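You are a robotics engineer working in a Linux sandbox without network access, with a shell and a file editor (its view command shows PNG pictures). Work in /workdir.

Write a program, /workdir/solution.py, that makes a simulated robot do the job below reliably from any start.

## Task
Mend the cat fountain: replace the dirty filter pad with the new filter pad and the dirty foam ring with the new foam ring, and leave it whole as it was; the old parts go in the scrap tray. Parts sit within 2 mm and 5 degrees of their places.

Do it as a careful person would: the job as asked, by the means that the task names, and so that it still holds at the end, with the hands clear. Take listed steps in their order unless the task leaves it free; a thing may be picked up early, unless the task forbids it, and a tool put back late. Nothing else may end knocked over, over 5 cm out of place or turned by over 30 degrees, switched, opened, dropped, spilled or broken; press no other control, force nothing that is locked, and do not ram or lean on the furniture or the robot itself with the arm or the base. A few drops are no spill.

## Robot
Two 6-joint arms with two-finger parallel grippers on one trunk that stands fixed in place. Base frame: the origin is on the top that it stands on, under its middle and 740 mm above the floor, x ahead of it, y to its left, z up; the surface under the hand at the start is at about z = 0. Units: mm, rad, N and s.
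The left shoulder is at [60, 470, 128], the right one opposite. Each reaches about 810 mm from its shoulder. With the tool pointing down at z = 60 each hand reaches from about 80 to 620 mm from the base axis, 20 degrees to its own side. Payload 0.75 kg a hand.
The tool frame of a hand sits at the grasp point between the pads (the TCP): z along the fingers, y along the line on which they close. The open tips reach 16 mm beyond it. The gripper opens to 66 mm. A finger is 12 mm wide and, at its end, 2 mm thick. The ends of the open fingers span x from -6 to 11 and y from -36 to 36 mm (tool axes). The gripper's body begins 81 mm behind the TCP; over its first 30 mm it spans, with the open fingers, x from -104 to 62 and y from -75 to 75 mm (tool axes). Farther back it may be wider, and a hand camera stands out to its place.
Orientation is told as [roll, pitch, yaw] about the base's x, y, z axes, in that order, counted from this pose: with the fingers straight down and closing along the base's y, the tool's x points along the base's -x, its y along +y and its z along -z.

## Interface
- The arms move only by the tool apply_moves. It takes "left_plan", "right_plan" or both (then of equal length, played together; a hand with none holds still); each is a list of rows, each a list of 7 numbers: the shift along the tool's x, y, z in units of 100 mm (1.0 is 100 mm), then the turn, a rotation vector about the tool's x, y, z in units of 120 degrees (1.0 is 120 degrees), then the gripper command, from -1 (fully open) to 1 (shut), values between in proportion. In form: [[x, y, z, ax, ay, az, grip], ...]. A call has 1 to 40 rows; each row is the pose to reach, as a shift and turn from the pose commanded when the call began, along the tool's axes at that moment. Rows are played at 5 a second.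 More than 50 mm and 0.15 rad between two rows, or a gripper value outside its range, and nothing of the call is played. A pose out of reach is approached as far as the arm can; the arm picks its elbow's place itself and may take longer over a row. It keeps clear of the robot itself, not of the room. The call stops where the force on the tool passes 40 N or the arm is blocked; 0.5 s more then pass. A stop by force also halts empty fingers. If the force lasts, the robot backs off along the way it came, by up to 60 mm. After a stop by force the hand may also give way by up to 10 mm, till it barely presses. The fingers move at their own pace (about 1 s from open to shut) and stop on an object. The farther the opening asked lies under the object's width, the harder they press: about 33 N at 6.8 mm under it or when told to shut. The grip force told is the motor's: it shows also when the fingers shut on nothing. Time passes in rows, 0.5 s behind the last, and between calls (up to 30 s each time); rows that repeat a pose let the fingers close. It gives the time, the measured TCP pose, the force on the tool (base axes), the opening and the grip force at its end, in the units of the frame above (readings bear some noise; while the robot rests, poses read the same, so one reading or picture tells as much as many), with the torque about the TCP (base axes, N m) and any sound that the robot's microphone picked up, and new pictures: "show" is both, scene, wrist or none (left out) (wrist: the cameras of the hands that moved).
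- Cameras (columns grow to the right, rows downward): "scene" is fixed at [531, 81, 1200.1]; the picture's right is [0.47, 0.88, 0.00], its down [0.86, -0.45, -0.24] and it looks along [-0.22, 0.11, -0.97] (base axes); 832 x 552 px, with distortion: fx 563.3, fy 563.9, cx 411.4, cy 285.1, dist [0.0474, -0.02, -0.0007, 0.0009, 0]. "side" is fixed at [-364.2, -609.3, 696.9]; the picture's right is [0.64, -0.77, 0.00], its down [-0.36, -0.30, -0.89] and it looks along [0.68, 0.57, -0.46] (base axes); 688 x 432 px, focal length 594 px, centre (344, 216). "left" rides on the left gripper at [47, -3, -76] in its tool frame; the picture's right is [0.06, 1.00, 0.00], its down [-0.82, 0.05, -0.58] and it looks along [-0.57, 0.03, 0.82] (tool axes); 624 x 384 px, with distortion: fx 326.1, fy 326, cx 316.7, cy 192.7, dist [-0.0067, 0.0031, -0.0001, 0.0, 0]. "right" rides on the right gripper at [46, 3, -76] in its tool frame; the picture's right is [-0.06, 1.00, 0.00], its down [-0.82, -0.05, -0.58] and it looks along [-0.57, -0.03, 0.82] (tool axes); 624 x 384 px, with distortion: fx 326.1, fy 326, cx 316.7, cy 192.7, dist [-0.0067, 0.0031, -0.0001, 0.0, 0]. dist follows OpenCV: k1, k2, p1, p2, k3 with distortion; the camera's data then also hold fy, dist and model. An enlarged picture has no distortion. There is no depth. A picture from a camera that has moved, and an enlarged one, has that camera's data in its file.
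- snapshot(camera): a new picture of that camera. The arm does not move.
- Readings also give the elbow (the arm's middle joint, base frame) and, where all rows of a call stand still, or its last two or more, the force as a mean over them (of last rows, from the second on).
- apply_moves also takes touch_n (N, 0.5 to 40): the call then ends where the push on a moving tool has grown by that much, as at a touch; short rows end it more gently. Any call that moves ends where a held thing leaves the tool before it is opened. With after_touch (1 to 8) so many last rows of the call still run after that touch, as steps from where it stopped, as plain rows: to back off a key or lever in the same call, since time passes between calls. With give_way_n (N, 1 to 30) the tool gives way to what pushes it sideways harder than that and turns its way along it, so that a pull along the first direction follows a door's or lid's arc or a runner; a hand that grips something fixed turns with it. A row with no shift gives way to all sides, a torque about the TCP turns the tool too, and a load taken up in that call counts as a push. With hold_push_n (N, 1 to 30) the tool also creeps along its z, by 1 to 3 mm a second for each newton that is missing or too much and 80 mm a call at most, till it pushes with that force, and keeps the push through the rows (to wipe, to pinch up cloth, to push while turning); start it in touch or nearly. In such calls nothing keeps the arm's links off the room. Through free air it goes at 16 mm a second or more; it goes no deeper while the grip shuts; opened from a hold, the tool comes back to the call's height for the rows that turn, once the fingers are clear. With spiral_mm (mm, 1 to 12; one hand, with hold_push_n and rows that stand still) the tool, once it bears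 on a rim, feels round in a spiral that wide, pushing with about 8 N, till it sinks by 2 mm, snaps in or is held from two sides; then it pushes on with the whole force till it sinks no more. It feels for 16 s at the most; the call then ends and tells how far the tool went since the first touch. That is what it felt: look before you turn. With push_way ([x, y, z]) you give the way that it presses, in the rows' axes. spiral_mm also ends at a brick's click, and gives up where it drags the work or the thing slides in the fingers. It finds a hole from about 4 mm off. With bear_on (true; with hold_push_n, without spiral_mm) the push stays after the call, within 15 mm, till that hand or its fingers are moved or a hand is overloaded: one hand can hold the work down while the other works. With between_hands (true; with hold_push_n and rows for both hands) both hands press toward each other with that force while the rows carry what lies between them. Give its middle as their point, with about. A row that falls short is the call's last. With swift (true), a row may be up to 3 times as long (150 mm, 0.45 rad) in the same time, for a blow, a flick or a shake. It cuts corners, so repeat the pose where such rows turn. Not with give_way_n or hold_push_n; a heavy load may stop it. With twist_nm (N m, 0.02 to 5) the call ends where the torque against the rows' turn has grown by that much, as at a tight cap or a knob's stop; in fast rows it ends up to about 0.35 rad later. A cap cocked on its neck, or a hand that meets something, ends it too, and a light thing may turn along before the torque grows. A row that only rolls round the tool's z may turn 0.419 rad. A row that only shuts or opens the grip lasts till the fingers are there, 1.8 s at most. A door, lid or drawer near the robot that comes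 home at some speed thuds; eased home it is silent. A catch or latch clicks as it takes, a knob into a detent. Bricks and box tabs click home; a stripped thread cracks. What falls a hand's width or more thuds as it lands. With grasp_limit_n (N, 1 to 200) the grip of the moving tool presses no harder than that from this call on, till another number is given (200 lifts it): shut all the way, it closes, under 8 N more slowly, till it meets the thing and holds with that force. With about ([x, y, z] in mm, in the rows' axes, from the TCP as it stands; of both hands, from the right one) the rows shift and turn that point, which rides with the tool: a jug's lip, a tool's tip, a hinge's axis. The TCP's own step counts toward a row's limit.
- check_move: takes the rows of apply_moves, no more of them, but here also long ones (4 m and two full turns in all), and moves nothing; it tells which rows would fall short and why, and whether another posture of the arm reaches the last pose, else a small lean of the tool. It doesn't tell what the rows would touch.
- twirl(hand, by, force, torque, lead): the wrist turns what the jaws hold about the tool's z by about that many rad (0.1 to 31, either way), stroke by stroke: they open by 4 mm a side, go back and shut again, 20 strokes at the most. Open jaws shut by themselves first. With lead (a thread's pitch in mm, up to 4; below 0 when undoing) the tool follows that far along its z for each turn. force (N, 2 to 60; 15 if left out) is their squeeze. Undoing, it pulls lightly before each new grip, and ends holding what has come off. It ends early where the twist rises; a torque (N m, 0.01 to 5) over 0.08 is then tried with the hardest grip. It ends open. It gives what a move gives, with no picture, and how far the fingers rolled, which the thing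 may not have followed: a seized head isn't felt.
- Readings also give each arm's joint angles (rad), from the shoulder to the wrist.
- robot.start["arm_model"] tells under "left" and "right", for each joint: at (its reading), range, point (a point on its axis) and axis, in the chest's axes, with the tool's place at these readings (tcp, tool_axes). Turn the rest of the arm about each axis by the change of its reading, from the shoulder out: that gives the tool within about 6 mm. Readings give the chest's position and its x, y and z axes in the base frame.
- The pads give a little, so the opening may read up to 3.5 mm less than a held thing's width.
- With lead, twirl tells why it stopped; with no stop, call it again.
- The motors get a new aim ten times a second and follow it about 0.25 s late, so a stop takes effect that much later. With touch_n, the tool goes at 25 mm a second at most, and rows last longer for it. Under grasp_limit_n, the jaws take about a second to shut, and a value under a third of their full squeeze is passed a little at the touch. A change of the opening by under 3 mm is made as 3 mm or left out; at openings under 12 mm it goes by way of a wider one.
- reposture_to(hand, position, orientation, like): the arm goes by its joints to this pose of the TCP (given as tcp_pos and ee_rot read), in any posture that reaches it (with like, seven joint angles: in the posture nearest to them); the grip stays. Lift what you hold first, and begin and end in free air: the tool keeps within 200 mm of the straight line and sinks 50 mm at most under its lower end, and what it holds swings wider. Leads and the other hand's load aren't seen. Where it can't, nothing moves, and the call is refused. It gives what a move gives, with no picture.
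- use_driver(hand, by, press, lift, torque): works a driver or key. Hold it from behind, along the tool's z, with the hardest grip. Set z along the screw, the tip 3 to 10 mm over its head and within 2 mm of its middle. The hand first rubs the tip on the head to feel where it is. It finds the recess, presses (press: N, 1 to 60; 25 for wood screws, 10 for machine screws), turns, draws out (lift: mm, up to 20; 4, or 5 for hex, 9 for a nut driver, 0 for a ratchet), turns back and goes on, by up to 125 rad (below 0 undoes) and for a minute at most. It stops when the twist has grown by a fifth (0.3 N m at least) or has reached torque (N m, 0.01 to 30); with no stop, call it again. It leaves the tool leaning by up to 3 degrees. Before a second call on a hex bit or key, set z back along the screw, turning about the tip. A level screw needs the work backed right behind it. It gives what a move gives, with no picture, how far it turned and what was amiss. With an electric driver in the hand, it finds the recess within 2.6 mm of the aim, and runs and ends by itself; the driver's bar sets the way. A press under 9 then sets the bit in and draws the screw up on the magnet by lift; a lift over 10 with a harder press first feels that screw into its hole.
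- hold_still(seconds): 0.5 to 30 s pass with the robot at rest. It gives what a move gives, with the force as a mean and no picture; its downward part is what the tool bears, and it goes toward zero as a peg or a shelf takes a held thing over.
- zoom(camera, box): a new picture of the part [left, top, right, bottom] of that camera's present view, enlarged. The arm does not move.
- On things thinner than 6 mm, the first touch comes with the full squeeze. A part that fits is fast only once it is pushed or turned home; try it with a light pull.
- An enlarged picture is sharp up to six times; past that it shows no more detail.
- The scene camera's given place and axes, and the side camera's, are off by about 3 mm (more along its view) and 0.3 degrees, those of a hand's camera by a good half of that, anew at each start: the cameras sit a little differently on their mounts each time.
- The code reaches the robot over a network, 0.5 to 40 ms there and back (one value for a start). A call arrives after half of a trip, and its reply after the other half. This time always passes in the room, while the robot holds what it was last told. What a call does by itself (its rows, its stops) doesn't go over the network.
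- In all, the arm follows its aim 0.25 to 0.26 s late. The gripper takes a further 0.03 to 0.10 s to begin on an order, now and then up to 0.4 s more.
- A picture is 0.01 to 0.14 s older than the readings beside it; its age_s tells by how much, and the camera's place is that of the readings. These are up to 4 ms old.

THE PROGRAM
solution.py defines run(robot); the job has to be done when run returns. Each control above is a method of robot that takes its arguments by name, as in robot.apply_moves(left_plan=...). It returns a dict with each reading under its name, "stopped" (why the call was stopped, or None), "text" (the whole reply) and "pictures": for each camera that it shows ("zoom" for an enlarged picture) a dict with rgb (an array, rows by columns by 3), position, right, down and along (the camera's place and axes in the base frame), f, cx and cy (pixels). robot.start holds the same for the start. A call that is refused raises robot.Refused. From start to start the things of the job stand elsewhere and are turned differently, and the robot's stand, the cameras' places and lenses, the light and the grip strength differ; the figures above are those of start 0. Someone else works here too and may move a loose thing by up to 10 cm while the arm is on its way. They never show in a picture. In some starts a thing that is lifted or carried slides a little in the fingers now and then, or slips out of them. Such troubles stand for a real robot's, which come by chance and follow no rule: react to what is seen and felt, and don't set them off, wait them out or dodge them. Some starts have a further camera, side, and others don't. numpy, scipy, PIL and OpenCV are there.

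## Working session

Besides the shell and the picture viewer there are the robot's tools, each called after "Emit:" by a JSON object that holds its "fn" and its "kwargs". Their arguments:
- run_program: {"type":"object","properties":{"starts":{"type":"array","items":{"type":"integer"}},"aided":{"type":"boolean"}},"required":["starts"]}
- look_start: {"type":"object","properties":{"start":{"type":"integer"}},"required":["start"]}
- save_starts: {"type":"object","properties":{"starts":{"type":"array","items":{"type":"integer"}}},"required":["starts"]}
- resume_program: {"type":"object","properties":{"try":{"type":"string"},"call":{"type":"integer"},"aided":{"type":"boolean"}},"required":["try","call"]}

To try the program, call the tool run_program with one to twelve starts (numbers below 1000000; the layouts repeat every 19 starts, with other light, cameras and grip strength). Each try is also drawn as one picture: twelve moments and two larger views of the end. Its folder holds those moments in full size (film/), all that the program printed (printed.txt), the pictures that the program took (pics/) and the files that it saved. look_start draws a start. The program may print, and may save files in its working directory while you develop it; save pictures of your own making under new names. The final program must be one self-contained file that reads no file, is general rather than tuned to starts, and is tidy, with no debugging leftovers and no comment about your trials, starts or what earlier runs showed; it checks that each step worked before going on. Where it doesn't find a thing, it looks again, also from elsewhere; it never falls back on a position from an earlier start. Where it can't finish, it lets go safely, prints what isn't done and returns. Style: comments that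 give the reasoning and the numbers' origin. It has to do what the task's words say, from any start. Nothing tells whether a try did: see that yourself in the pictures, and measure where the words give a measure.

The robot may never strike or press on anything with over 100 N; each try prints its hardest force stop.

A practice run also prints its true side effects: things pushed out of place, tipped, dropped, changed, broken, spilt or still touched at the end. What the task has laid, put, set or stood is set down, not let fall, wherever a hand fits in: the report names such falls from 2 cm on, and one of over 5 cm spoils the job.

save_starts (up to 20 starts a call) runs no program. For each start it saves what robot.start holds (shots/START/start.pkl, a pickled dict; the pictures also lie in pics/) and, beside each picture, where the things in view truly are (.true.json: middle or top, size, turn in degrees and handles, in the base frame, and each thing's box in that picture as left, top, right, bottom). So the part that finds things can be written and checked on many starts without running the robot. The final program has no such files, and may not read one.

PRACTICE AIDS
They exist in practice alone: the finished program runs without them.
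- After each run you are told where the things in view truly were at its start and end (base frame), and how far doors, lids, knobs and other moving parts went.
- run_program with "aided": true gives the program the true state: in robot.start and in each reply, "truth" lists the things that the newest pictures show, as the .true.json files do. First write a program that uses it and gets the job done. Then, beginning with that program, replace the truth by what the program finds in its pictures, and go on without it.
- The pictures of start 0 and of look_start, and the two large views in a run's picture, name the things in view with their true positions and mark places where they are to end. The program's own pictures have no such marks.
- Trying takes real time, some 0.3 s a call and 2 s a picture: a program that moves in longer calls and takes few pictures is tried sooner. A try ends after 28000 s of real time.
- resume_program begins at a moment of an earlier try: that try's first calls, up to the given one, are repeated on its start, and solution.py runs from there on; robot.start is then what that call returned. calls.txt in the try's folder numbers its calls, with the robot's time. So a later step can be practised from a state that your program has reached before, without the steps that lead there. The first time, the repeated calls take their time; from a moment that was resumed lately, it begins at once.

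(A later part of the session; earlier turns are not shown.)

```bash
cd /workdir; cat src/55_world.py
```

```text
# ---------------------------------------------------------------- what is known of the things

SEEN = 0.57     # the least share of its edges that a thing shows when it is there; look-alikes stay under it
FEW = 40        # fewer edge points than this prove nothing


def is_found(seen):
    return seen.share > SEEN and seen.count > FEW


def attitudes(tilts, step):
    """Axes that are tilted by these angles, to all sides, about step apart (degrees)."""
    sides = [np.arange(0, 1, 1 / max(1, round(360 * math.sin(tilt * DEG) / step))) for tilt in tilts]
    return [turn(tilt * DEG * heading(2 * math.pi * side)) for tilt, ring in zip(tilts, sides) for side in ring]


def likeliest(view, model, poses, tile, keep):
    """Slides the model's image over a tile round each of these poses, and gives the best few that differ."""
    found = []
    for pose in poses:
        middle = pose.at(model.middle)
        if view.shows(view.project(middle), -0.5 * tile * view.scale(middle)):
            for spin in np.arange(3 if model.period else 1) / 3 * model.period:
                spun = pose.spun(spin)
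                for score, ray in slid(view, model, spun, 0.75 * tile, 1):
                    there = view.camera.p + ray * (middle[2] - view.camera.p[2]) / min(ray[2], -0.05)
                    found.append((score, spun.moved(there - middle)))
    best = []
    for _, pose in sorted(found, key=lambda item: -item[0]):
        if len(best) < keep and all(norm(pose.at(50) - other.at(50)) > 15 for other in best):
            best.append(pose)
    return best


class World:
    def __init__(self, link, shoulders):
        self.link, self.table = link, Table(shoulders)
        self.bowl, self.tray = Thing("fountain", BOWL), Thing("scrap tray", tray_shape(), spread(2, 10, 3))
        self.old_ring, self.new_ring = ring_part("dirty foam ring", True), ring_part("new foam ring", False)
        self.old_pad, self.new_pad = pad_part("dirty filter pad", True), pad_part("new filter pad", False)
        self.cage = Part("pump cage", CAGE, 11.7, 47, 24, (TUBE_TOP - 35, 43))
        self.holder = Part("filter holder", holder_shape(), 64, 24, 27, (TUBE_TOP, 80))
        self.dome = Part("steel dome", DOME, 74, 41, 28, (TUBE_TOP - 28, 80))
        self.flower = Part("flower spout", flower_shape(), 122, 23, 52, (TUBE_TOP,), notched=True)
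        self.stack = [self.old_ring, self.cage, self.holder, self.old_pad, self.dome, self.flower]  # bottom first
        self.mended = [self.new_ring, self.cage, self.holder, self.new_pad, self.dome, self.flower]
        self.parts = self.stack + [self.new_ring, self.new_pad]

    # ------------------------------------------------------------ where things are

    def things(self, but=None):
        """All that has a known place; a part that is held or lost has none."""
        return [thing for thing in [self.bowl, self.tray] + self.parts if thing.pose and thing is not but]

    def heights(self, margin, but=None):
        return self.table.heights(self.things(but), margin)

    def in_tray(self, point, margin=0):
        return bool(self.tray.pose) and all(np.abs(self.tray.pose.inverse().carry(point)[:2]) < TRAY_HALF - margin)

    def level(self, thing, point):
        """The height of the thing's foot when it stands properly at this point."""
        if thing in self.stack:
            return thing.seat
        return TRAY_FLOOR if thing in self.parts and self.in_tray(point) else 0.0

    def stands(self, part):
        """It stands on the table itself."""
        return bool(part.pose) and part not in self.stack and part.pose.tilt < 3 * DEG and abs(part.pose.p[2]) < 3

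    def sits(self, part, pose=None):
        """It is within the 2 mm that are asked for; tube and seat then hold it upright within 4 degrees. Under the
        dome, the tube's own place is known only to 1 mm."""
        pose = pose or part.pose
        return (part in self.stack and abs(pose.p[2] - part.seat) < 1.6 and pose.tilt < 8 * DEG
                and apart(pose.at(part.pinch), self.bowl.pose.p) < (3 if self.dome in self.stack else 2))

    def is_scrapped(self, part):
        """All of it is inside the tray's rim."""
        return bool(part.pose) and all(self.in_tray(point) for point in part.pose.carry(part.shape.skin[::7]))

    def showing(self):
        """The fountain's parts from the top down, as far as any shows: the dome and the holder cover the rest."""
        parts = []
        for part in self.stack[::-1]:
            parts.append(part)
            if part in (self.dome, self.holder):
                break
        return parts

    def top(self):
        return self.stack[-1] if self.stack else self.bowl

    def fountain(self):
        """The bowl and the parts that show in it, as one body."""
        return [(BOWL, Pose())] + [(part.shape, Pose().raised(part.seat)) for part in self.showing()]

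    def around(self, point, but=(), arm=None):
        """The (shape, pose) of all that may hide a thing at this point."""
        covered = [part for part in self.stack if part not in self.showing()]
        others = [(thing.shape, thing.pose) for thing in self.things()
                  if thing not in (self.tray, *covered, *but) and apart(thing.pose.p, point) < 200]
        return others + ([(arm.held.shape, arm.pose() * arm.grip)] if arm and arm.held else [])

    def model(self, thing, arm=None):
        return Model([(thing.shape, Pose())], self.around(thing.pose.p, [thing], arm))

    def stand(self, thing, xy, yaw):
        """Enters the thing as upright at xy. The fountain takes its parts along."""
        pose = standing(xy, self.level(thing, np.r_[xy[:2], 0]), yaw)
        if thing.pose:
            pose = thing.turned_like(pose, thing.pose)
        for part in self.stack if thing is self.bowl else ():
            part.pose = part.pose.moved(pose.p - thing.pose.p) if part.pose else pose.raised(part.seat)
        thing.pose = pose

    def lose(self, part, last_pose):
        if part in self.stack:
            self.stack.remove(part)
        part.pose, part.lost_at = None, last_pose
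        part.touched()

    # ------------------------------------------------------------ measuring from a hand

    def enter(self, arm, view, thing, seen, height):
        """Hands a sighting to the arm's calibration. If it does not fit, the thing has been moved; if it does not
        fit as a moved thing either, it does not stand upright at that height."""
        for _ in range(2):
            if arm.calibration.add(view.joints, seen, thing, height):
                for known in self.things():
                    if arm.has_measured(known):
                        self.stand(known, arm.calibration.places[known.label], known.pose.yaw)
                arm.placed(view)
                return True
            thing.touched()
        return False

    def sight(self, arm, thing, reach=12, view=None):
        """Looks from the hand for the thing, within reach mm of its known place. Tells whether it is there."""
        view = view or arm.look()
        doubt, depths = spread(4, 2, 1.2), (0,)
        if len(arm.calibration.records) == 0:       # the hand may be 25 mm and 6 degrees from where it is read
            doubt, depths, reach = spread(15, 10, 6), (-15, 0, 15), 45
        elif len(arm.calibration.records) < 3 or thing.pose.tilt > DEG:
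            doubt, depths, reach = spread(6, 5, 3), (-6, 0, 6), max(reach, 20)
        if thing is self.bowl or thing in self.stack:
            model = Model(self.fountain(), self.around(self.bowl.pose.p, [self.bowl] + self.stack, arm))
            seen = search(view, model, self.bowl.pose, doubt, reach, depths, spins=3)
            measured = is_found(seen) and self.sight_bowl(arm, view, model, seen.pose)
            if thing is self.bowl or len(self.model(thing, arm).visible_edges(view, thing.pose)[0]) < 2 * FEW:
                return measured             # from some places the hand sees the bowl, but not down into it
            return self.sight_inside(arm, view, thing)
        seen = search(view, self.model(thing, arm), thing.pose, doubt, reach, depths, spins=3)
        if not is_found(seen) or not thing.looks_right(view, seen.pose):
            return False
        if seen.pose.tilt < 15 * DEG and self.enter(arm, view, thing, seen, self.level(thing, seen.pose.p)):
            self.stand(thing, thing.pose.p, seen.pose.yaw)
        else:
            thing.pose = seen.pose
            thing.touched()
        return True

    def sight_bowl(self, arm, view, fountain, foot):
        """The parts may each sit 1 mm off the tube's axis, so the largest body that shows is fitted by itself."""
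        body, height = (DOME, self.dome.seat) if self.dome in self.stack else (BOWL, 0)
        covers = [(shape, foot * place) for shape, place in fountain.bodies if shape is not body]
        seen = fit(view, Model([(body, Pose())], covers + fountain.others), foot * Pose().raised(height),
                   spread(2, 2, 1.5), blur=2.5)
        return is_found(seen) and self.enter(arm, view, self.bowl, seen, height)

    def sight_inside(self, arm, view, part):
        """Measures the fountain's topmost part by itself."""
        scope = (spread(1.5, 0.3, 0.3), 4) if self.sits(part) else (spread(4, 4, 3), 14, (0, -6, 6))
        seen = search(view, self.model(part, arm), part.pose, *scope, spins=3)
        if is_found(seen):
            self.place_inside(part, seen.pose)
        return is_found(seen)

    def place_inside(self, part, pose):
        if self.sits(part, pose):
            self.stand(part, pose.at(part.pinch), pose.yaw)
        else:
            part.pose = pose

    def gauge(self, arm, part, views):
        """How high does the part really sit? One picture tells that only to 3 mm, several from different sides to
        under 1."""
        model, doubt, views = self.model(part), spread(3, 4, 4), [arm.placed(view) for view in views]
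        if not self.sits(part):
            sightings = [search(view, model, part.pose, 2 * doubt, 14) for view in views]
            part.pose = fused([seen for seen in sightings if is_found(seen)], part.pose, 2 * doubt)
        sightings = [fit(view, model, part.pose, doubt, 2.5) for view in views]
        self.place_inside(part, fused([seen for seen in sightings if is_found(seen)], part.pose, doubt))

    # ------------------------------------------------------------ finding things

    def scene(self):
        view = View(self.link.call("snapshot", camera="scene")["pictures"]["scene"])
        self.table.take_in(view)
        return view

    def close_up(self, view, point, radius):
        """The scene enlarged round this point: three halves as wide as high, and sharp up to six times."""
        if view.joints is not None:
            return view
        half = max((radius + 25) * view.scale(point), view.height / 10) * np.array([1.5, 1.0])
        middle = np.clip(view.project(point), half, [view.width, view.height] - half)
        box = np.r_[middle - half, middle + half]
        return View(self.link.call("zoom", camera="scene", box=box.tolist())["pictures"]["zoom"])

    def missing(self, scene):
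        """The things in whose place the table shows, farther in than the camera's error of 11 mm explains."""
        bare = is_table(*np.moveaxis(cv2.blur(scene.rgb, (3, 3)).astype(float), -1, 0))
        depth = cv2.distanceTransform(bare.astype(np.uint8), cv2.DIST_L2, 5)
        for thing in self.things():
            pixels = scene.project(thing.pose.carry(thing.shape.skin))
            pixels = pixels[scene.shows(pixels)]
            if thing not in self.stack and not thing.blends_in and len(pixels) > 20:
                if (scene.sample(depth, pixels) > 11 * scene.scale(thing.pose.p)).mean() > 0.04:
                    yield thing

    def is_taken(self, point, thing):
        """Another thing is known to be there, and the picture shows that one."""
        return any(apart(other.pose.p, point) < other.shape.radius for other in self.things(but=thing)
                   if other is not self.tray and other not in self.stack)

    def discover(self, view, thing):
        """Searches the whole picture for the thing, standing upright, and enters its place. Tells if it is there."""
        model = Model(self.fountain() if thing is self.bowl else [(thing.shape, Pose())])
        if thing is self.tray:
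            guesses = [guess for guess in [self.table.tray_in(view)] if guess]
        else:
            tile, points = self.table.tiles(view)
            poses = [Pose(point) for point in points]
            guesses = [guess for guess in likeliest(view, model, poses, tile, 8) if not self.is_taken(guess.p, thing)]
        for guess in guesses[:4]:
            close = self.close_up(view, guess.at(model.middle), thing.shape.radius)
            seen = search(close, model, guess, spread(8, 3, 0.5), 20, spins=4, tries=5)
            if is_found(seen) and thing.looks_right(close, seen.pose):
                thing.touched()
                self.stand(thing, seen.pose.p, seen.pose.yaw)
                self.table.lies_under(thing)
                return True
        return False

    def resting_poses(self, part, points, tilts):
        """The part at these tilts over these points: on the table, on what stands there, and on the tube."""
        heights, middle = self.heights(0), part.shape.height / 2 * UP
        for axes in attitudes(tilts, 12 if part.shape.radius > 50 else 20):
            skin = (part.shape.skin[::5] - middle) @ axes.T
            for point in points:
                table, top = -skin[:, 2].min(), -self.table.clearance(skin + point, heights)
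                for z in (table, top) if top > table + 10 else (table,):
                    yield Pose(point + z * UP - axes @ middle, axes)
            if axes[2, 2] > math.cos(25 * DEG):
                for z in np.arange(part.seat, TUBE_TOP, 10):
                    yield Pose(self.bowl.pose.at(z) + middle - axes @ middle, axes)

    def trace(self, view, part, tilts, radius):
        """Searches for a fallen part within radius of where it was lost, and enters its pose."""
        tile, points = self.table.tiles(view)
        poses = self.resting_poses(part, [point for point in points if apart(point, part.lost_at.p) < radius], tilts)
        bodies, sightings = [(part.shape, Pose())], []
        for guess in likeliest(view, Model(bodies), poses, tile, 12):
            close = self.close_up(view, guess.p, part.shape.radius + 15)
            seen = search(close, Model(bodies, self.around(guess.p)), guess, spread(8, 8, 8, 20), 15, (-8, 0, 8), 2)
            if seen.share > 0.65 and is_found(seen) and part.looks_right(close, seen.pose):
                sightings.append(seen)
        if not sightings:
            return False
        part.pose = part.turned_like(max(sightings, key=lambda seen: seen.merit).pose, part.lost_at)
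        if apart(part.pose.at(part.pinch), self.bowl.pose.p) < 12 and part.pose.p[2] < TUBE_TOP:
            self.stack.append(part)
        return True
```

```bash
cd /workdir; sed -n 1,260p src/60_job.py
```

```text
# ---------------------------------------------------------------- the job

GAZE = np.array([-0.42, 0.0, 0.907])    # in tool axes: a line of sight of the hand's camera that misses the fingers
TWISTS = np.arange(-90, 91, 10) * DEG   # of the hand against the arm's own plane
SPARE = 22.0                            # the fingers open by this much more than a part's width
LOOSE = 60.0                            # higher than any loose part, wherever someone may have put it
REACH = 600.0                           # from the shoulder, with the fingers down and room to go up


class Job:
    def __init__(self, robot):
        self.link = Link(robot)
        self.arms = self.left, self.right = Arm(self.link, "left"), Arm(self.link, "right")
        self.world = World(self.link, [arm.shoulder for arm in self.arms])
        self.table = self.world.table

    # ------------------------------------------------------------ moving through free air

    def routes(self, arm, goal):
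        """Ways round the shoulder to the goal, 20 mm over all that stands there and no higher than that takes."""
        start, skin = arm.pose(), arm.skin(arm.reading("width"))
        for margin, pull in itertools.product((15, 5), (0, 60, 120, -60)):
            heights = np.maximum(self.world.heights(margin), LOOSE - 20)
            way = arm.arc(start, goal, pull)
            length = sum(way_length(way(t), way(t + 0.125)) for t in np.arange(8) / 8)
            poses = [way(t) for t in np.linspace(0, 1, int(length / 10) + 2)]
            z = np.array([pose.p[2] + max(0, 20 - self.table.clearance(pose.carry(skin), heights)) for pose in poses])
            steps = np.arange(len(z))
            z = (z - 6 * np.abs(steps - steps[:, None])).max(1)                                 # gentle ramps
            z = np.minimum(np.maximum.accumulate(z), np.maximum.accumulate(z[::-1])[::-1])      # and one hump
            poses = [pose.raised(height - pose.p[2]) for pose, height in zip(poses, z)]
            if all(arm.reaches(pose) for pose in poses[3:]):
                yield poses + [goal]

    def travel(self, arm, goals, depth=0.0):
        """Goes to the first of these goals that it can get to and then go down from by depth. Gives its number."""
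        arm.take_command(arm.aim)
        for number, goal in enumerate(goals):
            # The commands lead the hand by up to 12 mm, so that much more has to be allowed.
            lowest = goal.raised(-depth - 12).moved(-5 * heading(arm.bearing(goal.p)))
            for route in self.routes(arm, goal) if arm.reaches(goal) and arm.reaches(goal.raised(-depth)) else ():
                if arm.can_follow(route[-2:0:-max(4, len(route) // 20)][::-1] + [goal, lowest]):
                    arm.along(route, stride=25)
                    if way_length(arm.pose(), goal) > 20:
                        arm.take_command(arm.joints())
                        raise Setback(f"the {arm.side} arm did not get there")
                    return number
        raise NoWay(f"the {arm.side} arm has no way there")

    def high_pose(self, arm, bearing):
        return Pose(arm.shoulder * [1, 1, 0] + 250 * heading(bearing) + 320 * UP, hand_axes(bearing))

    def rest(self, arm):
        """High up and out to its own side, where it hides little from the scene camera."""
        goal = self.high_pose(arm, 45 * DEG if arm is self.left else 0.0)
        if way_length(arm.pose(), goal) > 60:
            self.travel(arm, [goal])

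    def viewpoints(self, arm, point, distance, twist=0.0, lean=0.0):
        """Free poses with this point before the hand's camera, beginning with those nearest to the wished one."""
        heights, skin = self.world.heights(10), arm.skin(FULL_OPENING)
        changes = itertools.product((0, 30, 60, 100), (0, 15, -15, 30, -30, 45), (0, 40, -40))
        for farther, more_lean, more_twist in sorted(changes, key=lambda change: np.abs(change) @ [1, 2, 1]):
            axes = hand_axes(arm.bearing(point) + twist + more_twist * DEG, lean + more_lean * DEG)
            pose = Pose(point - axes @ (arm.mount.p + (distance + farther) * GAZE), axes)
            if self.table.clearance(pose.carry(skin), heights) > 25:
                yield pose

    # ------------------------------------------------------------ finding things

    def survey(self, arm):
        """Pictures from the hand, high over its side of the table."""
        for bearing in (1 if arm is self.left else -1) * np.array([70, 25, -20, -55]) * DEG:
            with contextlib.suppress(NoWay):
                self.travel(arm, [self.high_pose(arm, bearing)])
            view = arm.look()
            self.table.take_in(view)
            yield view
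        self.rest(arm)

    def views(self):
        """All the table: from the scene camera with the arms out of its way, and then from the hands."""
        for arm in self.arms:
            self.rest(arm)
        yield self.world.scene()
        for arm in self.arms:
            yield from self.survey(arm)

    def find(self, thing):
        return any(self.world.discover(view, thing) for view in self.views())

    def locate(self, arm, thing, twist=0.0, lean=0.0):
        """Goes to see the thing from the hand, and gives that picture. Someone may have moved it."""
        world = self.world
        whole = world.bowl if thing in world.stack else thing
        for attempt, more in enumerate((0, 0, 30, -30)):
            shown = world.top() if whole is world.bowl else thing
            point = shown.pose.at(shown.shape.height / 2)
            if whole is world.bowl:
                point[2] = np.clip(point[2], 70, 110)
            self.travel(arm, self.viewpoints(arm, point, 130 + 1.1 * whole.shape.radius, twist + more * DEG, lean))
            view = arm.look()
            if world.sight(arm, thing, 20, view):
                return view
            if attempt == 0 and not world.discover(view, whole):
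                self.find(whole)
        if thing in world.parts:
            world.lose(thing, thing.pose)
        raise Setback(f"the {thing.name} is not to be seen")

    def review(self):
        """Before the hand goes down on a place that it cannot see: is everything still where it was?"""
        scene = self.world.scene()
        for thing in list(self.world.missing(scene)):
            old = thing.pose
            if self.world.discover(scene, thing) or self.find(thing):
                thing.blends_in = apart(thing.pose.p, old.p) < 8
            elif thing in self.world.parts:
                self.world.lose(thing, old)
            raise Setback(f"the {thing.name} does not show in its place")

    def trace(self, part):
        """Finds a fallen part. Most land upright close by; only the small ones roll or turn over."""
        world = self.world
        stages = [(0,), (12, 24, 36)] + ([(55, 72, 90), (110, 135, 160, 180)] if part.shape.radius < 50 else [])
        arm = self.right if part.lost_at.p[1] < -50 and len(self.right.calibration.records) > 2 else self.left
        self.rest(self.other(arm))
        for twist in (0, 60 * DEG, -60 * DEG):
            self.travel(arm, self.viewpoints(arm, np.r_[part.lost_at.p[:2], 40], 280, twist))
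            view = arm.look()
            if any(world.trace(view, part, tilts, 130) for tilts in stages):
                self.locate(arm, part)
                return
        if not any(world.trace(view, part, tilts, 2000) for view in self.views() for tilts in ((0,), (55, 90))):
            raise DeadEnd(f"the {part.name} fell and is nowhere to be seen")

    def calibrate(self, arm, thing, views):
        for twist, lean in views:
            self.locate(arm, thing, twist * DEG, lean * DEG)

    def prepare(self):
        world, left = self.world, self.left
        for arm in self.arms:
            arm.find_fingers()
            self.rest(arm)
        scene = world.scene()
        for thing in (world.bowl, world.tray, world.new_pad, world.new_ring):
            if not (thing.pose or world.discover(scene, thing) or self.find(thing)):
                raise DeadEnd(f"the {thing.name} is nowhere to be seen")
        self.calibrate(left, world.bowl, [(0, 0), (45, 15), (-45, 15), (0, -10)])
        for part in (world.new_ring, world.new_pad):
            self.calibrate(left, part, [(-40, 15), (40, 0)])
        list(self.survey(left))

    # ------------------------------------------------------------ gripping

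    def other(self, arm):
        return self.right if arm is self.left else self.left

    def lower(self, arm, goal, up=UP):
        """Straight down to the goal, in steps that are short at first and at the end, where something may be met.
        Gives the height at which the hand was held up, or 0."""
        top = height = max((arm.pose().p - goal.p) @ up, 1)
        pushes = []
        while height > 0:
            height = max(height - np.clip(min((top - height) / 2, height - 2), 4, 15), 0)
            arm.line(goal.moved(height * up), stride=6, trust=0.3 if height > 3 else 0)
            lag, push = (arm.pose().p - goal.p) @ up - height, arm.reading("force") @ up
            # Friction alone leaves the hand up to 3 mm high; a thing in the way adds 1.3 to 3 N for each mm.
            if lag > 6 or (lag > 3.5 and push > np.median(pushes or [5]) + 5):
                return height + lag
            pushes.append(push)
        return 0.0

    def grips(self, arm, part, onward):
        """The (yaw, lean) at which the hand may take the part, the best first: at the part's own lean, with room
        and with little twist. onward gives the cost of going on with a grip."""
        threaded = part in self.world.stack
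        maps, skin = [self.world.heights(margin, but=part) for margin in (5, 20)], arm.skin(part.width + SPARE)
        leans = {part.lean} | (set() if threaded else set(np.arange(-60, 61, 15) * DEG))
        bearing, costs = arm.bearing(part.pose.p), {}
        for twist, lean in itertools.product(TWISTS, leans):
            if part.notched and part.pose.tilt < 30 * DEG:
                twist += wrap(part.pose.yaw - bearing - twist, part.shape.period)
            grasp = part.grasp(bearing + twist, lean)
            points, slant = grasp.carry(skin), math.pi - grasp.tilt
            if points[:, 2].min() > 1 and slant < 62 * DEG and arm.reaches(grasp):
                rooms = [self.table.clearance(points[skin[:, 2] < -20], heights) for heights in maps if not threaded]
                crowding = sum(weight * np.clip(1 - room / 15, 0, 1) for weight, room in zip((30, 2), rooms))
                awkward = 12 * (lean != part.lean) + 6 * (lean ** 2 + slant ** 2) + 20 * grasp.R[2, 1] ** 2
                costs[bearing + twist, lean] = twist ** 2 + crowding + awkward + onward(grasp.inverse() * part.pose)
        return sorted(costs, key=costs.get)[:60]

    def pick(self, arm, part, onward=lambda grip: 0):
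        world = self.world
        self.locate(arm, part)
        threaded = part in world.stack
        if threaded and part.home_yaw is None:
            part.home_yaw = part.pose.yaw
        arm.set_fingers(part.width + SPARE)
        # The fingertips, 8 mm below the pinch, come in 20 mm over the top of the part or the tube.
        top = max(part.pose.carry(part.shape.skin)[:, 2].max(), TUBE_TOP if threaded else 0)
        hover = max(top + 28 - part.pose.at(part.pinch)[2], 35)
        grips = self.grips(arm, part, onward)
        grip = grips[self.travel(arm, [part.grasp(*grip).raised(hover) for grip in grips], hover)]
        # The fingers have 11 mm to spare a side: they come along the part's axis if that stands askew.
        up = part.pose.R[:, 2] if part.pose.tilt < 40 * DEG else UP
        for height in (hover, 35) if hover > 60 else (hover,):
            if height < hover and self.lower(arm, part.grasp(*grip).moved(height * up), up):
                raise Setback(f"something is in the way to the {part.name}")
            if not world.sight(arm, part):
                raise Setback(f"the {part.name} is no longer there")
            arm.settle(part.grasp(*grip).moved(height * up))
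        if self.lower(arm, part.grasp(*grip), up) > 4:
            raise Setback(f"the fingers did not get down beside the {part.name}")
        if not part.empty < arm.set_fingers(0, part.force) < part.width + 4:
            arm.set_fingers(part.width + SPARE)
            part.touched()
            raise Setback(f"the fingers did not close on the {part.name}")
        self.lift(arm, part, grip[0])

    def lift(self, arm, part, yaw):
        """Takes the gripped part off the table or off the tube."""
        world = self.world
        if part.shape is RING:
            part.pose = part.pose.spun(yaw - part.pose.yaw)         # so that it is squeezed along its y axis
        grip = arm.pose().inverse() * part.pose
        arm.grip = grip.moved([0, -grip.at(part.pinch)[1], 0])      # closing brings it to the middle
        lifted = part.pose.raised(25)
        if part in world.stack:
            lifted = standing(world.bowl.pose.p, TUBE_TOP + 15, part.pose.yaw)
            world.stack.remove(part)
            world.bowl.touched()
        arm.held, part.pose = part, None
        part.touched()
        arm.line(lifted * arm.grip.inverse(), stride=8, trust=0)
        self.check_grip(arm)

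    def check_grip(self, arm):
        """Measures how the part lies in the fingers. It may have slid, swung about the line between them, or gone."""
        part, view, tool = arm.held, arm.look(), arm.pose()
        shape, width = part.shape, arm.reading("width")
        if shape is RING:
            shape = Squeezed(RING, min(1, (width + 1.2) / part.width))      # the pads give by 1.2 mm
        model, best = Model([(shape, Pose())]), Sighting(None)
        for swing in np.array([0, 8, -8, 18, -18, 30, -30, 45, -45] if width > part.empty else []) * DEG:
            guess = tool * Pose(PINCH, turn_y(swing)) * arm.grip.moved(-PINCH)
            seen = search(view, model, guess, spread(2, 2, 2.9, 5), 8, depths=(0, 4), tries=2)
            best = max(best, seen, key=lambda one: one.merit)
            if best.share > 0.75:
                break
        if is_found(best):
            arm.grip = tool.inverse() * best.pose
        elif arm.set_fingers(0, part.force) < part.empty:       # only fingers that shut on nothing open in the air
            arm.set_fingers(part.width + SPARE)
            arm.held = None
            self.world.lose(part, tool * arm.grip)
            raise Setback(f"the {part.name} has slipped out")
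```

```bash
cd /workdir; sed -n 261,520p src/60_job.py; ls src
```

```text
    def let_go(self, arm, place, rise):
        part = arm.held
        arm.set_fingers(part.width + SPARE)
        arm.held, part.pose = None, place
        arm.line(arm.pose().raised(rise), stride=10)

    def fetch(self, arm, part, onward=lambda grip: 0):
        """Gets the part into this hand. What only the other one reaches, that one puts down between them."""
        other = self.other(arm)
        if arm.held is part:
            return
        if other.held is not part and part not in self.world.stack:
            if apart(part.pose.p, arm.shoulder) > max(REACH, apart(part.pose.p, other.shoulder)):
                self.take_over(other, part)
                self.pick(other, part)
        if other.held is part:
            self.put_down(other, self.free_points(part, np.maximum(*(self.table.distances(either.shoulder)
                                                                     for either in self.arms))))
        self.take_over(arm, part)
        self.pick(arm, part, onward)

    def take_over(self, arm, part):
        """One arm works at a time. The right one is calibrated when it is first needed."""
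        self.rest(self.other(arm))
        if len(arm.calibration.records) < 4:
            self.calibrate(arm, part, [(0, 0), (-45, 15), (30, 15)])
            self.locate(arm, self.world.tray)

    # ------------------------------------------------------------ putting down

    def places(self, arm, points, margin):
        """The held part standing at these points, turned so that the hand has room and twists least."""
        heights, skin = self.world.heights(margin), arm.skin(arm.held.width + SPARE)
        body, hand_yaw = skin[skin[:, 2] < -20], Pose(R=arm.grip.R.T @ TOOL_DOWN).yaw
        for point in points:
            turned = (standing(point, point[2], arm.bearing(point) + twist - hand_yaw)
                      for twist in sorted(TWISTS, key=abs))
            free = (place for place in turned if arm.reaches((place * arm.grip.inverse()).raised(LOOSE))
                    and self.table.clearance((place * arm.grip.inverse()).carry(body), heights) > 12)
            yield from itertools.islice(free, 1)

    def put_down(self, arm, points, margin=20):
        """Stands the held part at the first of these points that the hand can serve, and sees where it stands."""
        part, places = arm.held, list(itertools.islice(self.places(arm, points, margin), 30))
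        place = places[self.travel(arm, [place.raised(LOOSE) * arm.grip.inverse() for place in places], LOOSE)]
        self.review()
        self.check_grip(arm)
        if self.lower(arm, place.raised(-2) * arm.grip.inverse()) > 10:
            self.table.block(place.p)
            raise Setback(f"something is in the way of the {part.name}")
        self.let_go(arm, place, 45)
        if not self.world.sight(arm, part):
            self.locate(arm, part)

    def free_points(self, part, costs):
        """Points on the table with room for the part, the cheapest first by this map of costs."""
        gap = self.table.room(self.world.things()) - part.shape.radius
        costs = np.where(gap > 10, costs + 3 * np.maximum(0, 45 - gap), np.inf).ravel()
        return [self.table.points.reshape(-1, 3)[cell] for cell in np.argsort(costs)[:1500:5] if costs[cell] < np.inf]

    def park(self, part):
        """Near the fountain and at an easy reach, but not where the arms pass things to each other."""
        arm, table = self.left, self.table
        if not self.world.stands(part):
            self.fetch(arm, part)
            costs = (0.2 * table.distances(self.world.bowl.pose.p)
                     + 2 * np.maximum(0, np.abs(table.distances(arm.shoulder) - 360) - 100)
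                     + 3 * np.maximum(0, 90 + part.shape.radius - table.points[..., 1]))
            self.put_down(arm, self.free_points(part, costs))
        if not self.world.stands(part):
            raise Setback(f"the {part.name} does not stand")

    def tray_points(self, part):
        """The pad goes to the tray's right end, which leaves the left one, within the left arm's reach, to the ring."""
        world, tray = self.world, self.world.tray.pose
        if part is world.old_pad:
            spots = itertools.product((-40, -20, 0, 20, 40), (0,))
        else:
            spots = itertools.product((70, 82, -70, -82), (0, 20, -20, 40, -40))
        points = [tray.carry([math.copysign(1, tray.R[1, 0]) * along, across, TRAY_FLOOR]) for along, across in spots]
        return [point for point in points if all(apart(point, other.pose.p) > part.shape.radius + other.shape.radius + 6
                                                 for other in world.parts if other.pose)]

    def scrap(self, part):
        left, right, world = self.left, self.right, self.world
        if part in world.stack:
            self.fetch(left, part)
        if left.held is part is world.old_ring:
            with contextlib.suppress(NoWay):
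                self.put_down(left, self.tray_points(part), 5)
        if not world.is_scrapped(part):
            self.fetch(right, part)
            self.put_down(right, self.tray_points(part), 5)
        if not world.is_scrapped(part):
            raise Setback(f"the {part.name} is not inside the tray")

    # ------------------------------------------------------------ putting together

    def seat_for(self, part, grip):
        """The part's pose in the fountain, and the hand's twist there. A part goes back turned as it was; a new pad
        as the old one was, as far as its spokes tell; a new ring has no marks, so the hand chooses."""
        world = self.world
        centre = world.bowl.pose.p
        twist_at_zero = Pose(R=grip.R.T @ TOOL_DOWN).yaw - self.left.bearing(centre)
        if part is world.new_ring:
            twist = 0.0
        elif part is world.new_pad:
            twist = wrap(world.old_pad.home_yaw + twist_at_zero, part.shape.period)
        else:
            twist = wrap(part.home_yaw + twist_at_zero)
        return standing(centre, part.seat, twist - twist_at_zero), twist

    def install(self, part):
        arm, world = self.left, self.world
        if part in world.stack:
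            self.inspect(part)
        if not world.sits(part):
            if arm.held and not (arm.has_measured(world.bowl) and part.goes_in(arm.grip)):
                self.park(part)             # to see the fountain with an empty hand, or to take a better grip
            if not arm.has_measured(world.bowl) and part not in world.stack:
                self.rest(self.right)
                self.locate(arm, world.bowl)
            self.fetch(arm, part, lambda grip: self.seat_for(part, grip)[1] ** 2)
            self.thread(part)
            self.inspect(part)
        if not world.sits(part):
            raise Setback(f"the {part.name} does not sit in its place")

    def inspect(self, part):
        views = [self.locate(self.left, part, twist * DEG) for twist in (55, -55)]
        self.world.gauge(self.left, part, views)

    def thread(self, part):
        """Lowers the held part over the tube, down to its seat."""
        arm, world = self.left, self.world
        hover = TUBE_TOP + 12 - part.seat
        if part.goes_in(arm.grip):
            world.bowl.touched()            # whatever goes wrong from here on, the fountain is measured anew
            self.travel(arm, [self.seat_for(part, arm.grip)[0].raised(hover) * arm.grip.inverse()], hover)
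            self.review()
            self.check_grip(arm)
        if not part.goes_in(arm.grip):
            raise Setback(f"the {part.name} lies badly in the fingers")
        seat = self.seat_for(part, arm.grip)[0]
        tool = seat * arm.grip.inverse()
        # The hand drifts by a millimetre or two as it goes down, so it is set right before each close fit.
        for gate in part.gates:
            if self.lower(arm, tool.raised(gate + 5 - part.seat)):
                raise Setback(f"the {part.name} jams on the tube")
            arm.settle(tool.raised(gate + 5 - part.seat), arm.grip.p)
        # Foam drags on the ring and the cage, so they are pushed home. The others are let go just over their seats,
        # as leaning on the stack can make the light pad skip sideways.
        gap = -2 if part in (world.new_ring, world.cage) else 1.3
        self.lower(arm, tool.raised(gap))
        self.check_grip(arm)
        foot = arm.pose().carry(arm.grip.p)
        if foot[2] > part.seat + gap + 6:
            raise Setback(f"the {part.name} jams above its seat")
        if part in (world.holder, world.new_pad) and apart(foot, seat.p) < 4:       # their play adds up to over 2 mm
            arm.settle(seat.raised(gap) * arm.grip.inverse(), arm.grip.p)
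        world.stack.append(part)
        self.let_go(arm, seat, max(TUBE_TOP + 28 - part.seat - part.pinch, 45))

    # ------------------------------------------------------------ when something goes wrong

    def rise(self, arm):
        """Straight up, until the hand and what it holds are over all that is near."""
        skin, heights, pose = arm.skin(arm.reading("width")), self.world.heights(5), arm.pose()
        height = min(20 - self.table.clearance(pose.carry(skin), np.maximum(heights, LOOSE - 20)), 160)
        if height > 3:
            arm.line(pose.raised(height), stride=8, trust=0)

    def recover(self):
        """Gets the hands into free air and finds what has fallen."""
        for arm in self.arms:
            if arm.held:
                self.check_grip(arm)        # fingers that have lost their part may have shut on the tube
            self.rise(arm)
            if arm.held:
                self.check_grip(arm)        # a part that was jammed may have stayed behind
        for part in self.world.parts:
            if part.lost_at is not None and part.pose is None:
                self.trace(part)
            part.lost_at = None

    def insist(self, step, *arguments):
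        """Each step begins by seeing how things stand, so after a setback it is simply begun again."""
        reason = None
        for _ in range(10):
            try:
                if reason:
                    self.recover()
                return step(*arguments)
            except Setback as setback:
                reason = setback
        raise DeadEnd(reason)

    # ------------------------------------------------------------ the whole

    def check_tray(self, part):
        """With the arms at rest, the scene camera has to show the part inside the tray."""
        for arm in self.arms:
            self.rest(arm)
        self.review()
        close = self.world.close_up(self.world.scene(), part.pose.p, part.shape.radius) if part.pose else None
        if close and not is_found(search(close, self.world.model(part), part.pose, spread(8, 3, 3), 15, spins=3)):
            self.take_over(self.right, part)
            self.locate(self.right, part)
        self.scrap(part)

    def withdraw(self, arm):
        if arm.held:
            self.put_down(arm, self.free_points(arm.held, self.table.distances(arm.pose().p)))
        self.rest(arm)

    def mend(self):
        world = self.world
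        self.table.take_in(View(self.link.robot.start["pictures"]["scene"]))
        self.insist(self.prepare)
        for part in world.stack[::-1]:
            self.insist(self.scrap if part.dirty else self.park, part)
        for part in world.mended:
            self.insist(self.install, part)
        for part in (world.old_pad, world.old_ring):
            self.insist(self.check_tray, part)

    def undone(self):
        world = self.world
        return ([f"the {part.name} is not in the scrap tray" for part in (world.old_pad, world.old_ring)
                 if not world.is_scrapped(part)]
                + [f"the {part.name} is not in the fountain" for part in world.mended
                   if not (part.pose and world.sits(part))])


def run(robot):
    job = Job(robot)
    try:
        job.mend()
    except DeadEnd as reason:
        print(f"Cannot finish: {reason}.")
    for arm in job.arms:
        with contextlib.suppress(DeadEnd):
            job.insist(job.withdraw, arm)
    undone = job.undone()
    print("Not done: " + "; ".join(undone) + "." if undone else "The fountain is mended.")
10_geometry.py
30_vision.py
35_parts.py
40_arm.py
50_table.py
55_world.py
60_job.py
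```

```bash
cd /workdir; cat dev/hooks.py; cat dev/inject.py; cat dev/e6.py; cat dev/core.py; cat dev/inj dev/ev dev/lg dev/pic
```

```text
# ======== development hooks (not part of the final program)
import pickle as _pk, time as _tm, functools as _ft, traceback as _tb, os as _os
np.set_printoptions(precision=2, suppress=True, linewidth=200)
class _D:
    f = None; depth = 0; calls = 0; truth = {}; job = None; pic = 0; t0 = _tm.process_time(); time = 0; last_pic = ''
def _log(*a):
    if _D.f is None: _D.f = open('log.txt', 'w')
    print(f"{_D.calls:4d} {_D.time:6.1f} {_tm.process_time()-_D.t0:5.0f}s " + '  ' * _D.depth + ' '.join(str(x) for x in a), file=_D.f, flush=True)
def _fmt(x):
    if isinstance(x, Pose): return f"<{x.p} tilt{x.tilt/DEG:.1f} yaw{x.yaw/DEG:.1f}>" if x.R[2,2] > 0 else f"<H{x.p} lean{180-x.tilt/DEG:.1f} yaw{Pose(R=x.R@TOOL_DOWN).yaw/DEG:.0f}>"
    if isinstance(x, Thing): return x.name
    if isinstance(x, Arm): return x.side
    if isinstance(x, Sighting): return f"[{_fmt(x.pose)} share{x.share:.2f} n{x.count}]"
    if isinstance(x, (float, np.floating)): return f"{x:.2f}"
    if isinstance(x, (tuple, list)) and len(x) < 5: return '(' + ','.join(_fmt(y) for y in x) + ')'
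    if isinstance(x, View): return getattr(x, 'tag', 'view')
    if callable(x) or isinstance(x, (Model, list)) or (isinstance(x, np.ndarray) and x.size > 6): return '.'
    return str(x)
def _trace(cls, name, after=None, quiet=False):
    f = getattr(cls, name, None)
    if f is None: return
    @_ft.wraps(f)
    def g(self, *a, **k):
        if not quiet: _log(name, *[_fmt(x) for x in a])
        _D.depth += 1
        try: r = f(self, *a, **k)
        except Exception as e:
            _D.depth -= 1; _log('!!', name, type(e).__name__, e); raise
        _D.depth -= 1
        if after:
            t = after(self, r, *a, **k)
            if t: _log(name if quiet else '=', t)
        return r
    setattr(cls, name, g)
_TN = {'fountain': 'cat fountain bowl', 'new foam ring': 'foam ring', 'new filter pad': 'filter pad'}
def _true(thing):
    t = _D.truth.get(_TN.get(thing.name, thing.name))
    if not t: return ''
    c = np.array(t.get('centre', t.get('top')))
    return f"true{c} foot{t.get('foot_top_z',[0])[0]} tilt{t.get('tilt')} yaw{t['yaw']}"
_call = Link.call
def _link_call(self, control, **k):
    r = _call(self, control, **k); _D.calls += 1; _D.time = r.get('time', _D.time); _D.text = r.get('text', '')
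    for t in r.get('truth') or []:
        if 'top' in t: continue
        o = _D.truth.get(t['name']); _D.truth[t['name']] = t
        held = [_TN.get(a.held.name, a.held.name) for a in (_D.job.left, _D.job.right) if a.held] if _D.job else []
        c = lambda t: np.array(t.get('centre', t.get('top')))
        if o and t['name'] not in held and (norm(c(o) - c(t)) > 1.5 or abs(wrap(o['yaw'] - t['yaw'], 360)) > 2):
            _log('TRUTH', t['name'], c(o), o['yaw'], '->', c(t), t['yaw'], 'tilt', t.get('tilt'))
    if r.get('stopped'): _log('STOPPED', r['stopped'])
    if r.get('sound'): _log('SOUND', r['sound'])
    return r
Link.call = _link_call
_vinit = View.__init__
def _view_init(self, picture):
    _vinit(self, picture); _D.pic += 1; self.tag = f"v{_D.pic:03d}"; _D.last_pic = self.tag
View.__init__ = _view_init
_search = search
def search(view, model, guess, doubt, *a, **k):
    r = _search(view, model, guess, doubt, *a, **k)
    _log('search', view.tag, _fmt(r), 'd', r.pose.p - guess.p)
    _D.n = getattr(_D, 'n', 0) + 1
    _os.makedirs('v', exist_ok=True)
    if not getattr(view, 'saved', False):
        view.saved = True; cv2.imwrite(f'v/{view.tag}.png', view.rgb[..., ::-1])
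    slim = lambda s: dict(outline=s.outline, circles=s.circles, walls=s.walls, marks=s.marks, period=s.period)
    pp = lambda p: (p.p, p.R)
    _D.recs = getattr(_D, 'recs', [])
    with open('searches.pkl', 'ab') as f:
        _pk.dump(dict(tag=view.tag, cam=pp(view.camera), focal=view.focal, centre=view.centre, dist=view.dist, hidden=cv2.imencode('.png', view.hidden)[1], joints=view.joints,
                      bodies=[(slim(s), pp(p)) for s, p in model.bodies], others=[(slim(s), pp(p)) for s, p in model.others], guess=pp(guess), doubt=doubt, a=a, k=k, pose=pp(r.pose), share=r.share, count=r.count), f)
    return r
def _off(arm, goal): return f"off{arm.pose().p-goal.p} {turn_vector(arm.pose().R@goal.R.T)/DEG} F{arm.reading('force')} w{arm.reading('width')}"
_trace(Arm, 'along', lambda s, r, c, *a, **k: f"{_fmt(c[-1])} {_off(s, c[-1])}", quiet=True)
_follow = Arm.follow
def _fol(self, poses, *a, **k):
    q0, a0 = self.joints(), self.aim
    try: return _follow(self, poses, *a, **k)
    finally:
        with open('joints.pkl', 'ab') as f: _pk.dump(dict(call=_D.calls, side=self.side, q0=q0, aim0=a0, want=self.calibration.joints(poses[-1]), aim=self.aim, q=self.joints(), rows=len(poses), path=np.array([self.calibration.joints(p) for p in poses]), F=self.reading('force'), held=self.held and self.held.name, lead=dict(self.lead), a=a, k=k), f)
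Arm.follow = _fol
_tc = Arm.take_command
def _take(self, aim):
    p, t = self.pose(), _D.time; _tc(self, aim); _log('SYNC', self.pose().p - p.p, turn_vector(self.pose().R @ p.R.T) / DEG, round(_D.time - t, 1))
Arm.take_command = _take
_trace(Arm, 'set_fingers', lambda s, r, *a, **k: f"{a} -> {r} gf{s.reading('gripper_force')}", quiet=True)
_trace(Calibration, 'add', lambda s, r, q, seen, t, h: f"{r} {_fmt(seen)} label{t.label} cost{s.cost:.0f} n{len(s.records)} place{s.places.get(t.label)}", quiet=True)
_trace(World, 'sight', lambda s, r, arm, thing, *a, **k: f"{r} {_fmt(thing.pose)} {_true(thing)}")
_fused = fused
def fused(s, g, d):
    r = _fused(s, g, d); _log('GAUGE', [_fmt(x) for x in s], _fmt(r), 'dz', round(r.p[2] - g.p[2], 2)); return r
_trace(World, 'gauge', lambda s, r, arm, thing, *a, **k: f"{_fmt(thing.pose)} {_true(thing)}")
_trace(World, 'discover', lambda s, r, view, thing, *a, **k: f"{r} {_fmt(thing.pose)} {_true(thing)}")
_trace(World, 'trace', lambda s, r, view, thing, *a, **k: f"{r} {_fmt(thing.pose)} {_true(thing)}")
_trace(Arm, 'can_follow', lambda s, r, *a, **k: '' if r else 'REJECT ' + _D.text[:150], quiet=True)
_trace(Job, 'check_grip', lambda s, r, arm: f"grip pinch{arm.grip.at(arm.held.pinch)-PINCH} axis{arm.grip.R[:,2]/DEG} {_true(arm.held)}")
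_trace(Job, 'lower', lambda s, r, *a, **k: _fmt(r))
for _n in [n for n, v in vars(Job).items() if callable(v) and n not in ('__init__', 'check_grip', 'lower', 'travel', 'viewpoints', 'places', 'seat_for', 'survey', 'grips', 'routes', 'views', 'other', 'high_pose', 'free_points', 'tray_points', 'undone')]: _trace(Job, _n)
_recover = Job.recover
def _rec(self):
    _D.rec = getattr(_D, 'rec', 0) + 1
    if _D.rec < 6:
        for cam in ('scene', 'left'):
            r = self.link.call('snapshot', camera=cam); cv2.imwrite(f'rec{_D.rec}_{cam}.png', r['pictures'][cam]['rgb'][..., ::-1])
    return _recover(self)
Job.recover = _rec
_jinit = Job.__init__
def _job_init(self, robot): _D.job = self; _jinit(self, robot)
Job.__init__ = _job_init
# ---- checkpoints
_G = globals()
_SHARED = {id(v): k for k, v in list(_G.items()) if isinstance(v, (Shape, type)) and (isinstance(v, Shape) or v.__module__ == Job.__module__)}
class _Pickler(_pk.Pickler):
    def persistent_id(self, o):
        if o is _D.robot: return 'robot'
        return _SHARED.get(id(o))
class _Unpickler(_pk.Unpickler):
    def persistent_load(self, k): return _D.robot if k == 'robot' else _G[k]
def _save():
    _os.makedirs('ck', exist_ok=True)
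    link = _D.job.link; keep = link.readings
    link.readings = {k: v for k, v in keep.items() if k not in ('pictures', 'truth')}
    with open(f'ck/{_D.calls}.pkl', 'wb') as f: _Pickler(f).dump((_D.job, _D.calls, _D.truth, next(_labels)))
    link.readings = keep
def _load(path):
    global _labels
    with open(f'/workdir/runs/{path}', 'rb') as f: _D.job, _D.calls, _D.truth, n = _Unpickler(f).load()
    _labels = itertools.count(n + 1)
    return _D.job
for _n in ('insist', 'thread', 'put_down'):
    def _wrap(f):
        def g(self, *a, **k): _save(); return f(self, *a, **k)
        return g
    setattr(Job, _n, _wrap(getattr(Job, _n)))
def _shot(name, *cams):
    for cam in cams or ('left',):
        r = _D.job.link.call('snapshot', camera=cam); cv2.imwrite(f'{name}_{cam}.png', r['pictures'][cam]['rgb'][..., ::-1])
_run = run
def run(robot):
    _D.truth.update({t['name']: t for t in robot.start.get('truth') or [] if 'top' not in t})
    _D.robot = robot
    try: _G.get('experiment', _run)(robot)
    except Exception:
        _log(_tb.format_exc()); print(_tb.format_exc().splitlines()[-1][-120:])
    print('calls', _D.calls, 'time', round(_D.time), 'cpu', round(_tm.process_time() - _D.t0))
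import random as _rnd
_R=_rnd.Random(); _done={}
_play=Arm.play
def _slip_play(self, commands, **options):
    part=self.held
    if part is None or len(commands)<9 or options: return _play(self, commands, **options)
    key=(part.name,_D.step)
    if key not in _done: _done[key]=_R.choice([0,1,1]) if _R.random()<RATE.get(part.name,RATE[None]) else -1
    _done[key]-=1
    if _done[key]!=-1: return _play(self, commands, **options)
    k=_R.randint(3,len(commands)-4)
    st=_play(self,commands[:k]) if k>30 else None
    if st: return st
    head=[] if k>30 else commands[:k]
    a=self.plan(head+commands[k:k+4]); rows=a[f'{self.side}_plan']; g=1-2*min(66,float(self.reading('width'))+12)/66
    for r in rows[len(head):]: r[6]=g
    self.link.call('apply_moves',**a); self.aim=commands[k+3]
    _log('STOPPED injected',part.name,_fmt(self.pose()*self.grip))
    _play(self,[self.aim]*2); self.aim=self.joints()
    return 'injected slip'
Arm.play=_slip_play
_ins=Job.insist
def _insist(self,step,*a):
    _D.step=step.__name__; return _ins(self,step,*a)
Job.insist=_insist
def experiment(robot):
    _R.seed(str(robot.start['right_tcp_pos'])+SEED); _run(robot)
RATE={None:0.4}; SEED='a'
def experiment(robot):
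    job=_load('033_start32/ck/CALL.pkl'); w=job.world; arm=job.left; part=w.new_ring
    cg=Job.check_grip; grips=[]
    def check(self,arm):
        cg(self,arm); grips.append(f"w{arm.reading('width')}/{(arm.grip.at(part.pinch)-PINCH)@arm.grip.R[:,2]:.1f}")
    Job.check_grip=check
    for force in (1,1.5,2)*4:
        part.force=force; grips.clear()
        job.insist(job.install,part); print(force,*grips,np.subtract(_D.truth['foam ring']['centre'],_D.truth['cat fountain bowl']['centre'])[:2])
        part.force=8; job.insist(job.park,part)
import pickle,glob,json,sys,time
from PIL import Image
for f in sorted(glob.glob('/workdir/src/*.py')): exec(compile(open(f).read(),f,'exec'))
np.set_printoptions(precision=2,suppress=True,linewidth=170)
def load(f): return pickle.load(open(f,'rb'))
def overlay(view,model,pose,k=1,img=None,crop=False):
    v=cv2.resize(view.rgb,None,fx=k,fy=k,interpolation=cv2.INTER_CUBIC) if img is None else img
    p,t=model.visible_edges(view,pose)
    if len(p)==0: return v
    px,n=pixels_and_normals(view,pose,p,t); o,s=edge_candidates(view,px,n,3)
    good=((s>0)&(abs(o)<0.9)).any(1)
    for q,g in zip(px,good): cv2.circle(v,tuple(int(round(x)) for x in (q+0.5)*k-0.5),0 if k<2 else 1,(0,255,0) if g else (255,0,0),-1)
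    if crop:
        a=np.maximum(px.min(0)*k-20,0).astype(int); b=(px.max(0)*k+20).astype(int); v=v[a[1]:b[1],a[0]:b[0]]
    return v
def sheet(ims,out,cols=3,w=600,h=None):
    h=h or int(w*0.62); W=Image.new('RGB',(w*cols,h*((len(ims)+cols-1)//cols)))
    for k,i in enumerate(ims):
        i=Image.fromarray(i); s=min(w/i.width,h/i.height); W.paste(i.resize((max(1,int(i.width*s)),max(1,int(i.height*s))),Image.LANCZOS),(w*(k%cols),h*(k//cols)))
    W.save(out)
def truths(s): return {t['name']:t for f in glob.glob(f'/workdir/shots/{s}/pics/*.true.json') for t in json.load(open(f))['things']}
def searches(run):
    out=[]
    with open(f'/workdir/runs/{run}/searches.pkl','rb') as f:
        while True:
            try: out.append(pickle.load(f))
            except EOFError: return out
def revive(run,r):
    rgb=cv2.imread(f"/workdir/runs/{run}/v/{r['tag']}.png")[...,::-1]
    p,R=r['cam']; v=View(dict(rgb=rgb,position=p,right=R[:,0],down=R[:,1],along=R[:,2],f=r['focal'][0],fy=r['focal'][1],cx=r['centre'][0]+.5,cy=r['centre'][1]+.5,dist=r['dist']))
    v.hidden=cv2.imdecode(r['hidden'],0); v.joints=r['joints']
    m=Model([(Shape(**s),Pose(*p)) for s,p in r['bodies']],[(Shape(**s),Pose(*p)) for s,p in r['others']])
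    return v,m
def show(run,tags,out='/tmp/m.png',cols=3,w=620,k=2,crop=False,which=-1):
    S=searches(run); ims=[]
    for t in tags:
        r=[r for r in S if r['tag']==t][which]; v,m=revive(run,r); ims.append(overlay(v,m,Pose(*r['pose']),k,crop=crop))
    sheet(ims,out,cols,w)
class _U(pickle.Unpickler):
    def persistent_load(self,k): return None if k=='robot' else globals()[k]
def checkpoint(run,n): return _U(open(f'/workdir/runs/{run}/ck/{n}.pkl','rb')).load()[0]
def mapimg(job,margin=0,k=3):
    h=job.world.heights(margin); t=job.table
    img=cv2.applyColorMap(np.clip(h,0,255).astype(np.uint8),cv2.COLORMAP_JET)[...,::-1].copy()
    img[(h==0)&t.bare]=(40,90,40); img[(h==0)&~t.bare]=(90,90,90)
    return cv2.resize(img,None,fx=k,fy=k,interpolation=cv2.INTER_NEAREST)
def mappx(job,p,k=3):
    i=(np.asarray(p)[:2]-job.table.CORNER)/5+0.5; return (int(i[1]*k),int(i[0]*k))
def stream(path):
    out=[]
    with open(path,'rb') as f:
        while True:
            try: out.append(pickle.load(f))
            except EOFError: return out
def joints(run,a=0,b=9999):
    for r in stream(f'/workdir/runs/{run}/joints.pkl'):
        if a<=r['call']<=b:
            f=lambda x:' '.join(f'{v/DEG:5.2f}' for v in x)
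            print(r['call'],'go',' '.join(f'{v/DEG:6.1f}' for v in r['want']-r['q0']),'| aim-q',f(r['aim']-r['q']),'| err',f(r['q']-r['want']))
def picture_at(run,call):
    run=glob.glob(f'/workdir/runs/{run}*')[0]
    calls=[int(l.split()[0]) for l in open(run+'/calls.txt') if l.split()[-1] in('snapshot','zoom')]
    files=[f for f in sorted(glob.glob(run+'/pics/*.png'),key=lambda f:int(f.split('/')[-1].split('_')[0])) if not f.split('/')[-1].startswith('000')]
    calls=calls[len(calls)-len(files):]
    return files[next(i for i,c in enumerate(calls) if c>=call)]
#!/bin/sh
for d in /workdir/runs/$1*; do echo "== $(basename $d)"; awk '/!!/{ if (last==$1) next; last=$1; k=$0; sub(/.*(Setback|NoWay|DeadEnd)/,"",k); if (k==pk) next; pk=k } /STOPPED/{pk=""} /STOPPED|!!/{ if ($0 !~ /injected slip|slipped out/) print } /trace v/{t=1} t&&/= True/{print; t=0}' $d/log.txt | sed -E 's/^ *([0-9]+) +[0-9.]+ +[0-9]+s/\1/; s/  */ /g; s/\[ /[/g; s/ \]/]/g; s/; the commanded pose.*//; s/\.[0-9]+//g; s/ yaw-?[0-9]+//g; s/STOPPED //' | cut -c1-110 | head -${2:-20}; done
#!/bin/sh
# ev run : the events of each start
for d in /workdir/runs/$1*; do echo "== $(basename $d) $(tail -1 $d/printed.txt)"; awk '/!!/{ if (last==$1) next; last=$1 } /TRUTH|STOPPED|SOUND|!!|add False/' $d/log.txt | sed -E 's/^ *([0-9]+) +[0-9.]+ +[0-9]+s/\1/; s/  */ /g; s/\[ /[/g; s/ \]/]/g; s/; the commanded pose.*//' | cut -c1-${3:-140} | head -${2:-12}; done
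#!/bin/sh
# lg run from to [pattern to drop]
awk -v a=$2 -v b=$3 '$1>=a && $1<=b' /workdir/runs/$1*/log.txt | grep -v -E "${4:-^$}" | sed -E 's/^ *([0-9]+) +[0-9.]+ +[0-9]+s/\1/; s/  */ /g; s/\[ /[/g; s/ \]/]/g' | cut -c1-200
#!/usr/bin/env python3
# pic run call [call...] : the pictures of these snapshot calls (nearest at or after) as /tmp/m.png
import sys,glob,subprocess
run=glob.glob(f'/workdir/runs/{sys.argv[1]}*')[0]
calls=[int(l.split()[0]) for l in open(run+'/calls.txt') if l.split()[-1] in('snapshot','zoom')]
files=[f for f in sorted(glob.glob(run+'/pics/*.png'),key=lambda f:int(f.split('/')[-1].split('_')[0])) if not f.split('/')[-1].startswith('000')]
calls=calls[len(calls)-len(files):]
sel=[files[next(i for i,c in enumerate(calls) if c>=int(a))] for a in sys.argv[2:]]
subprocess.run(['python3','/workdir/dev/mont.py','/tmp/m.png',str(min(3,len(sel))),'620',*sel])
```

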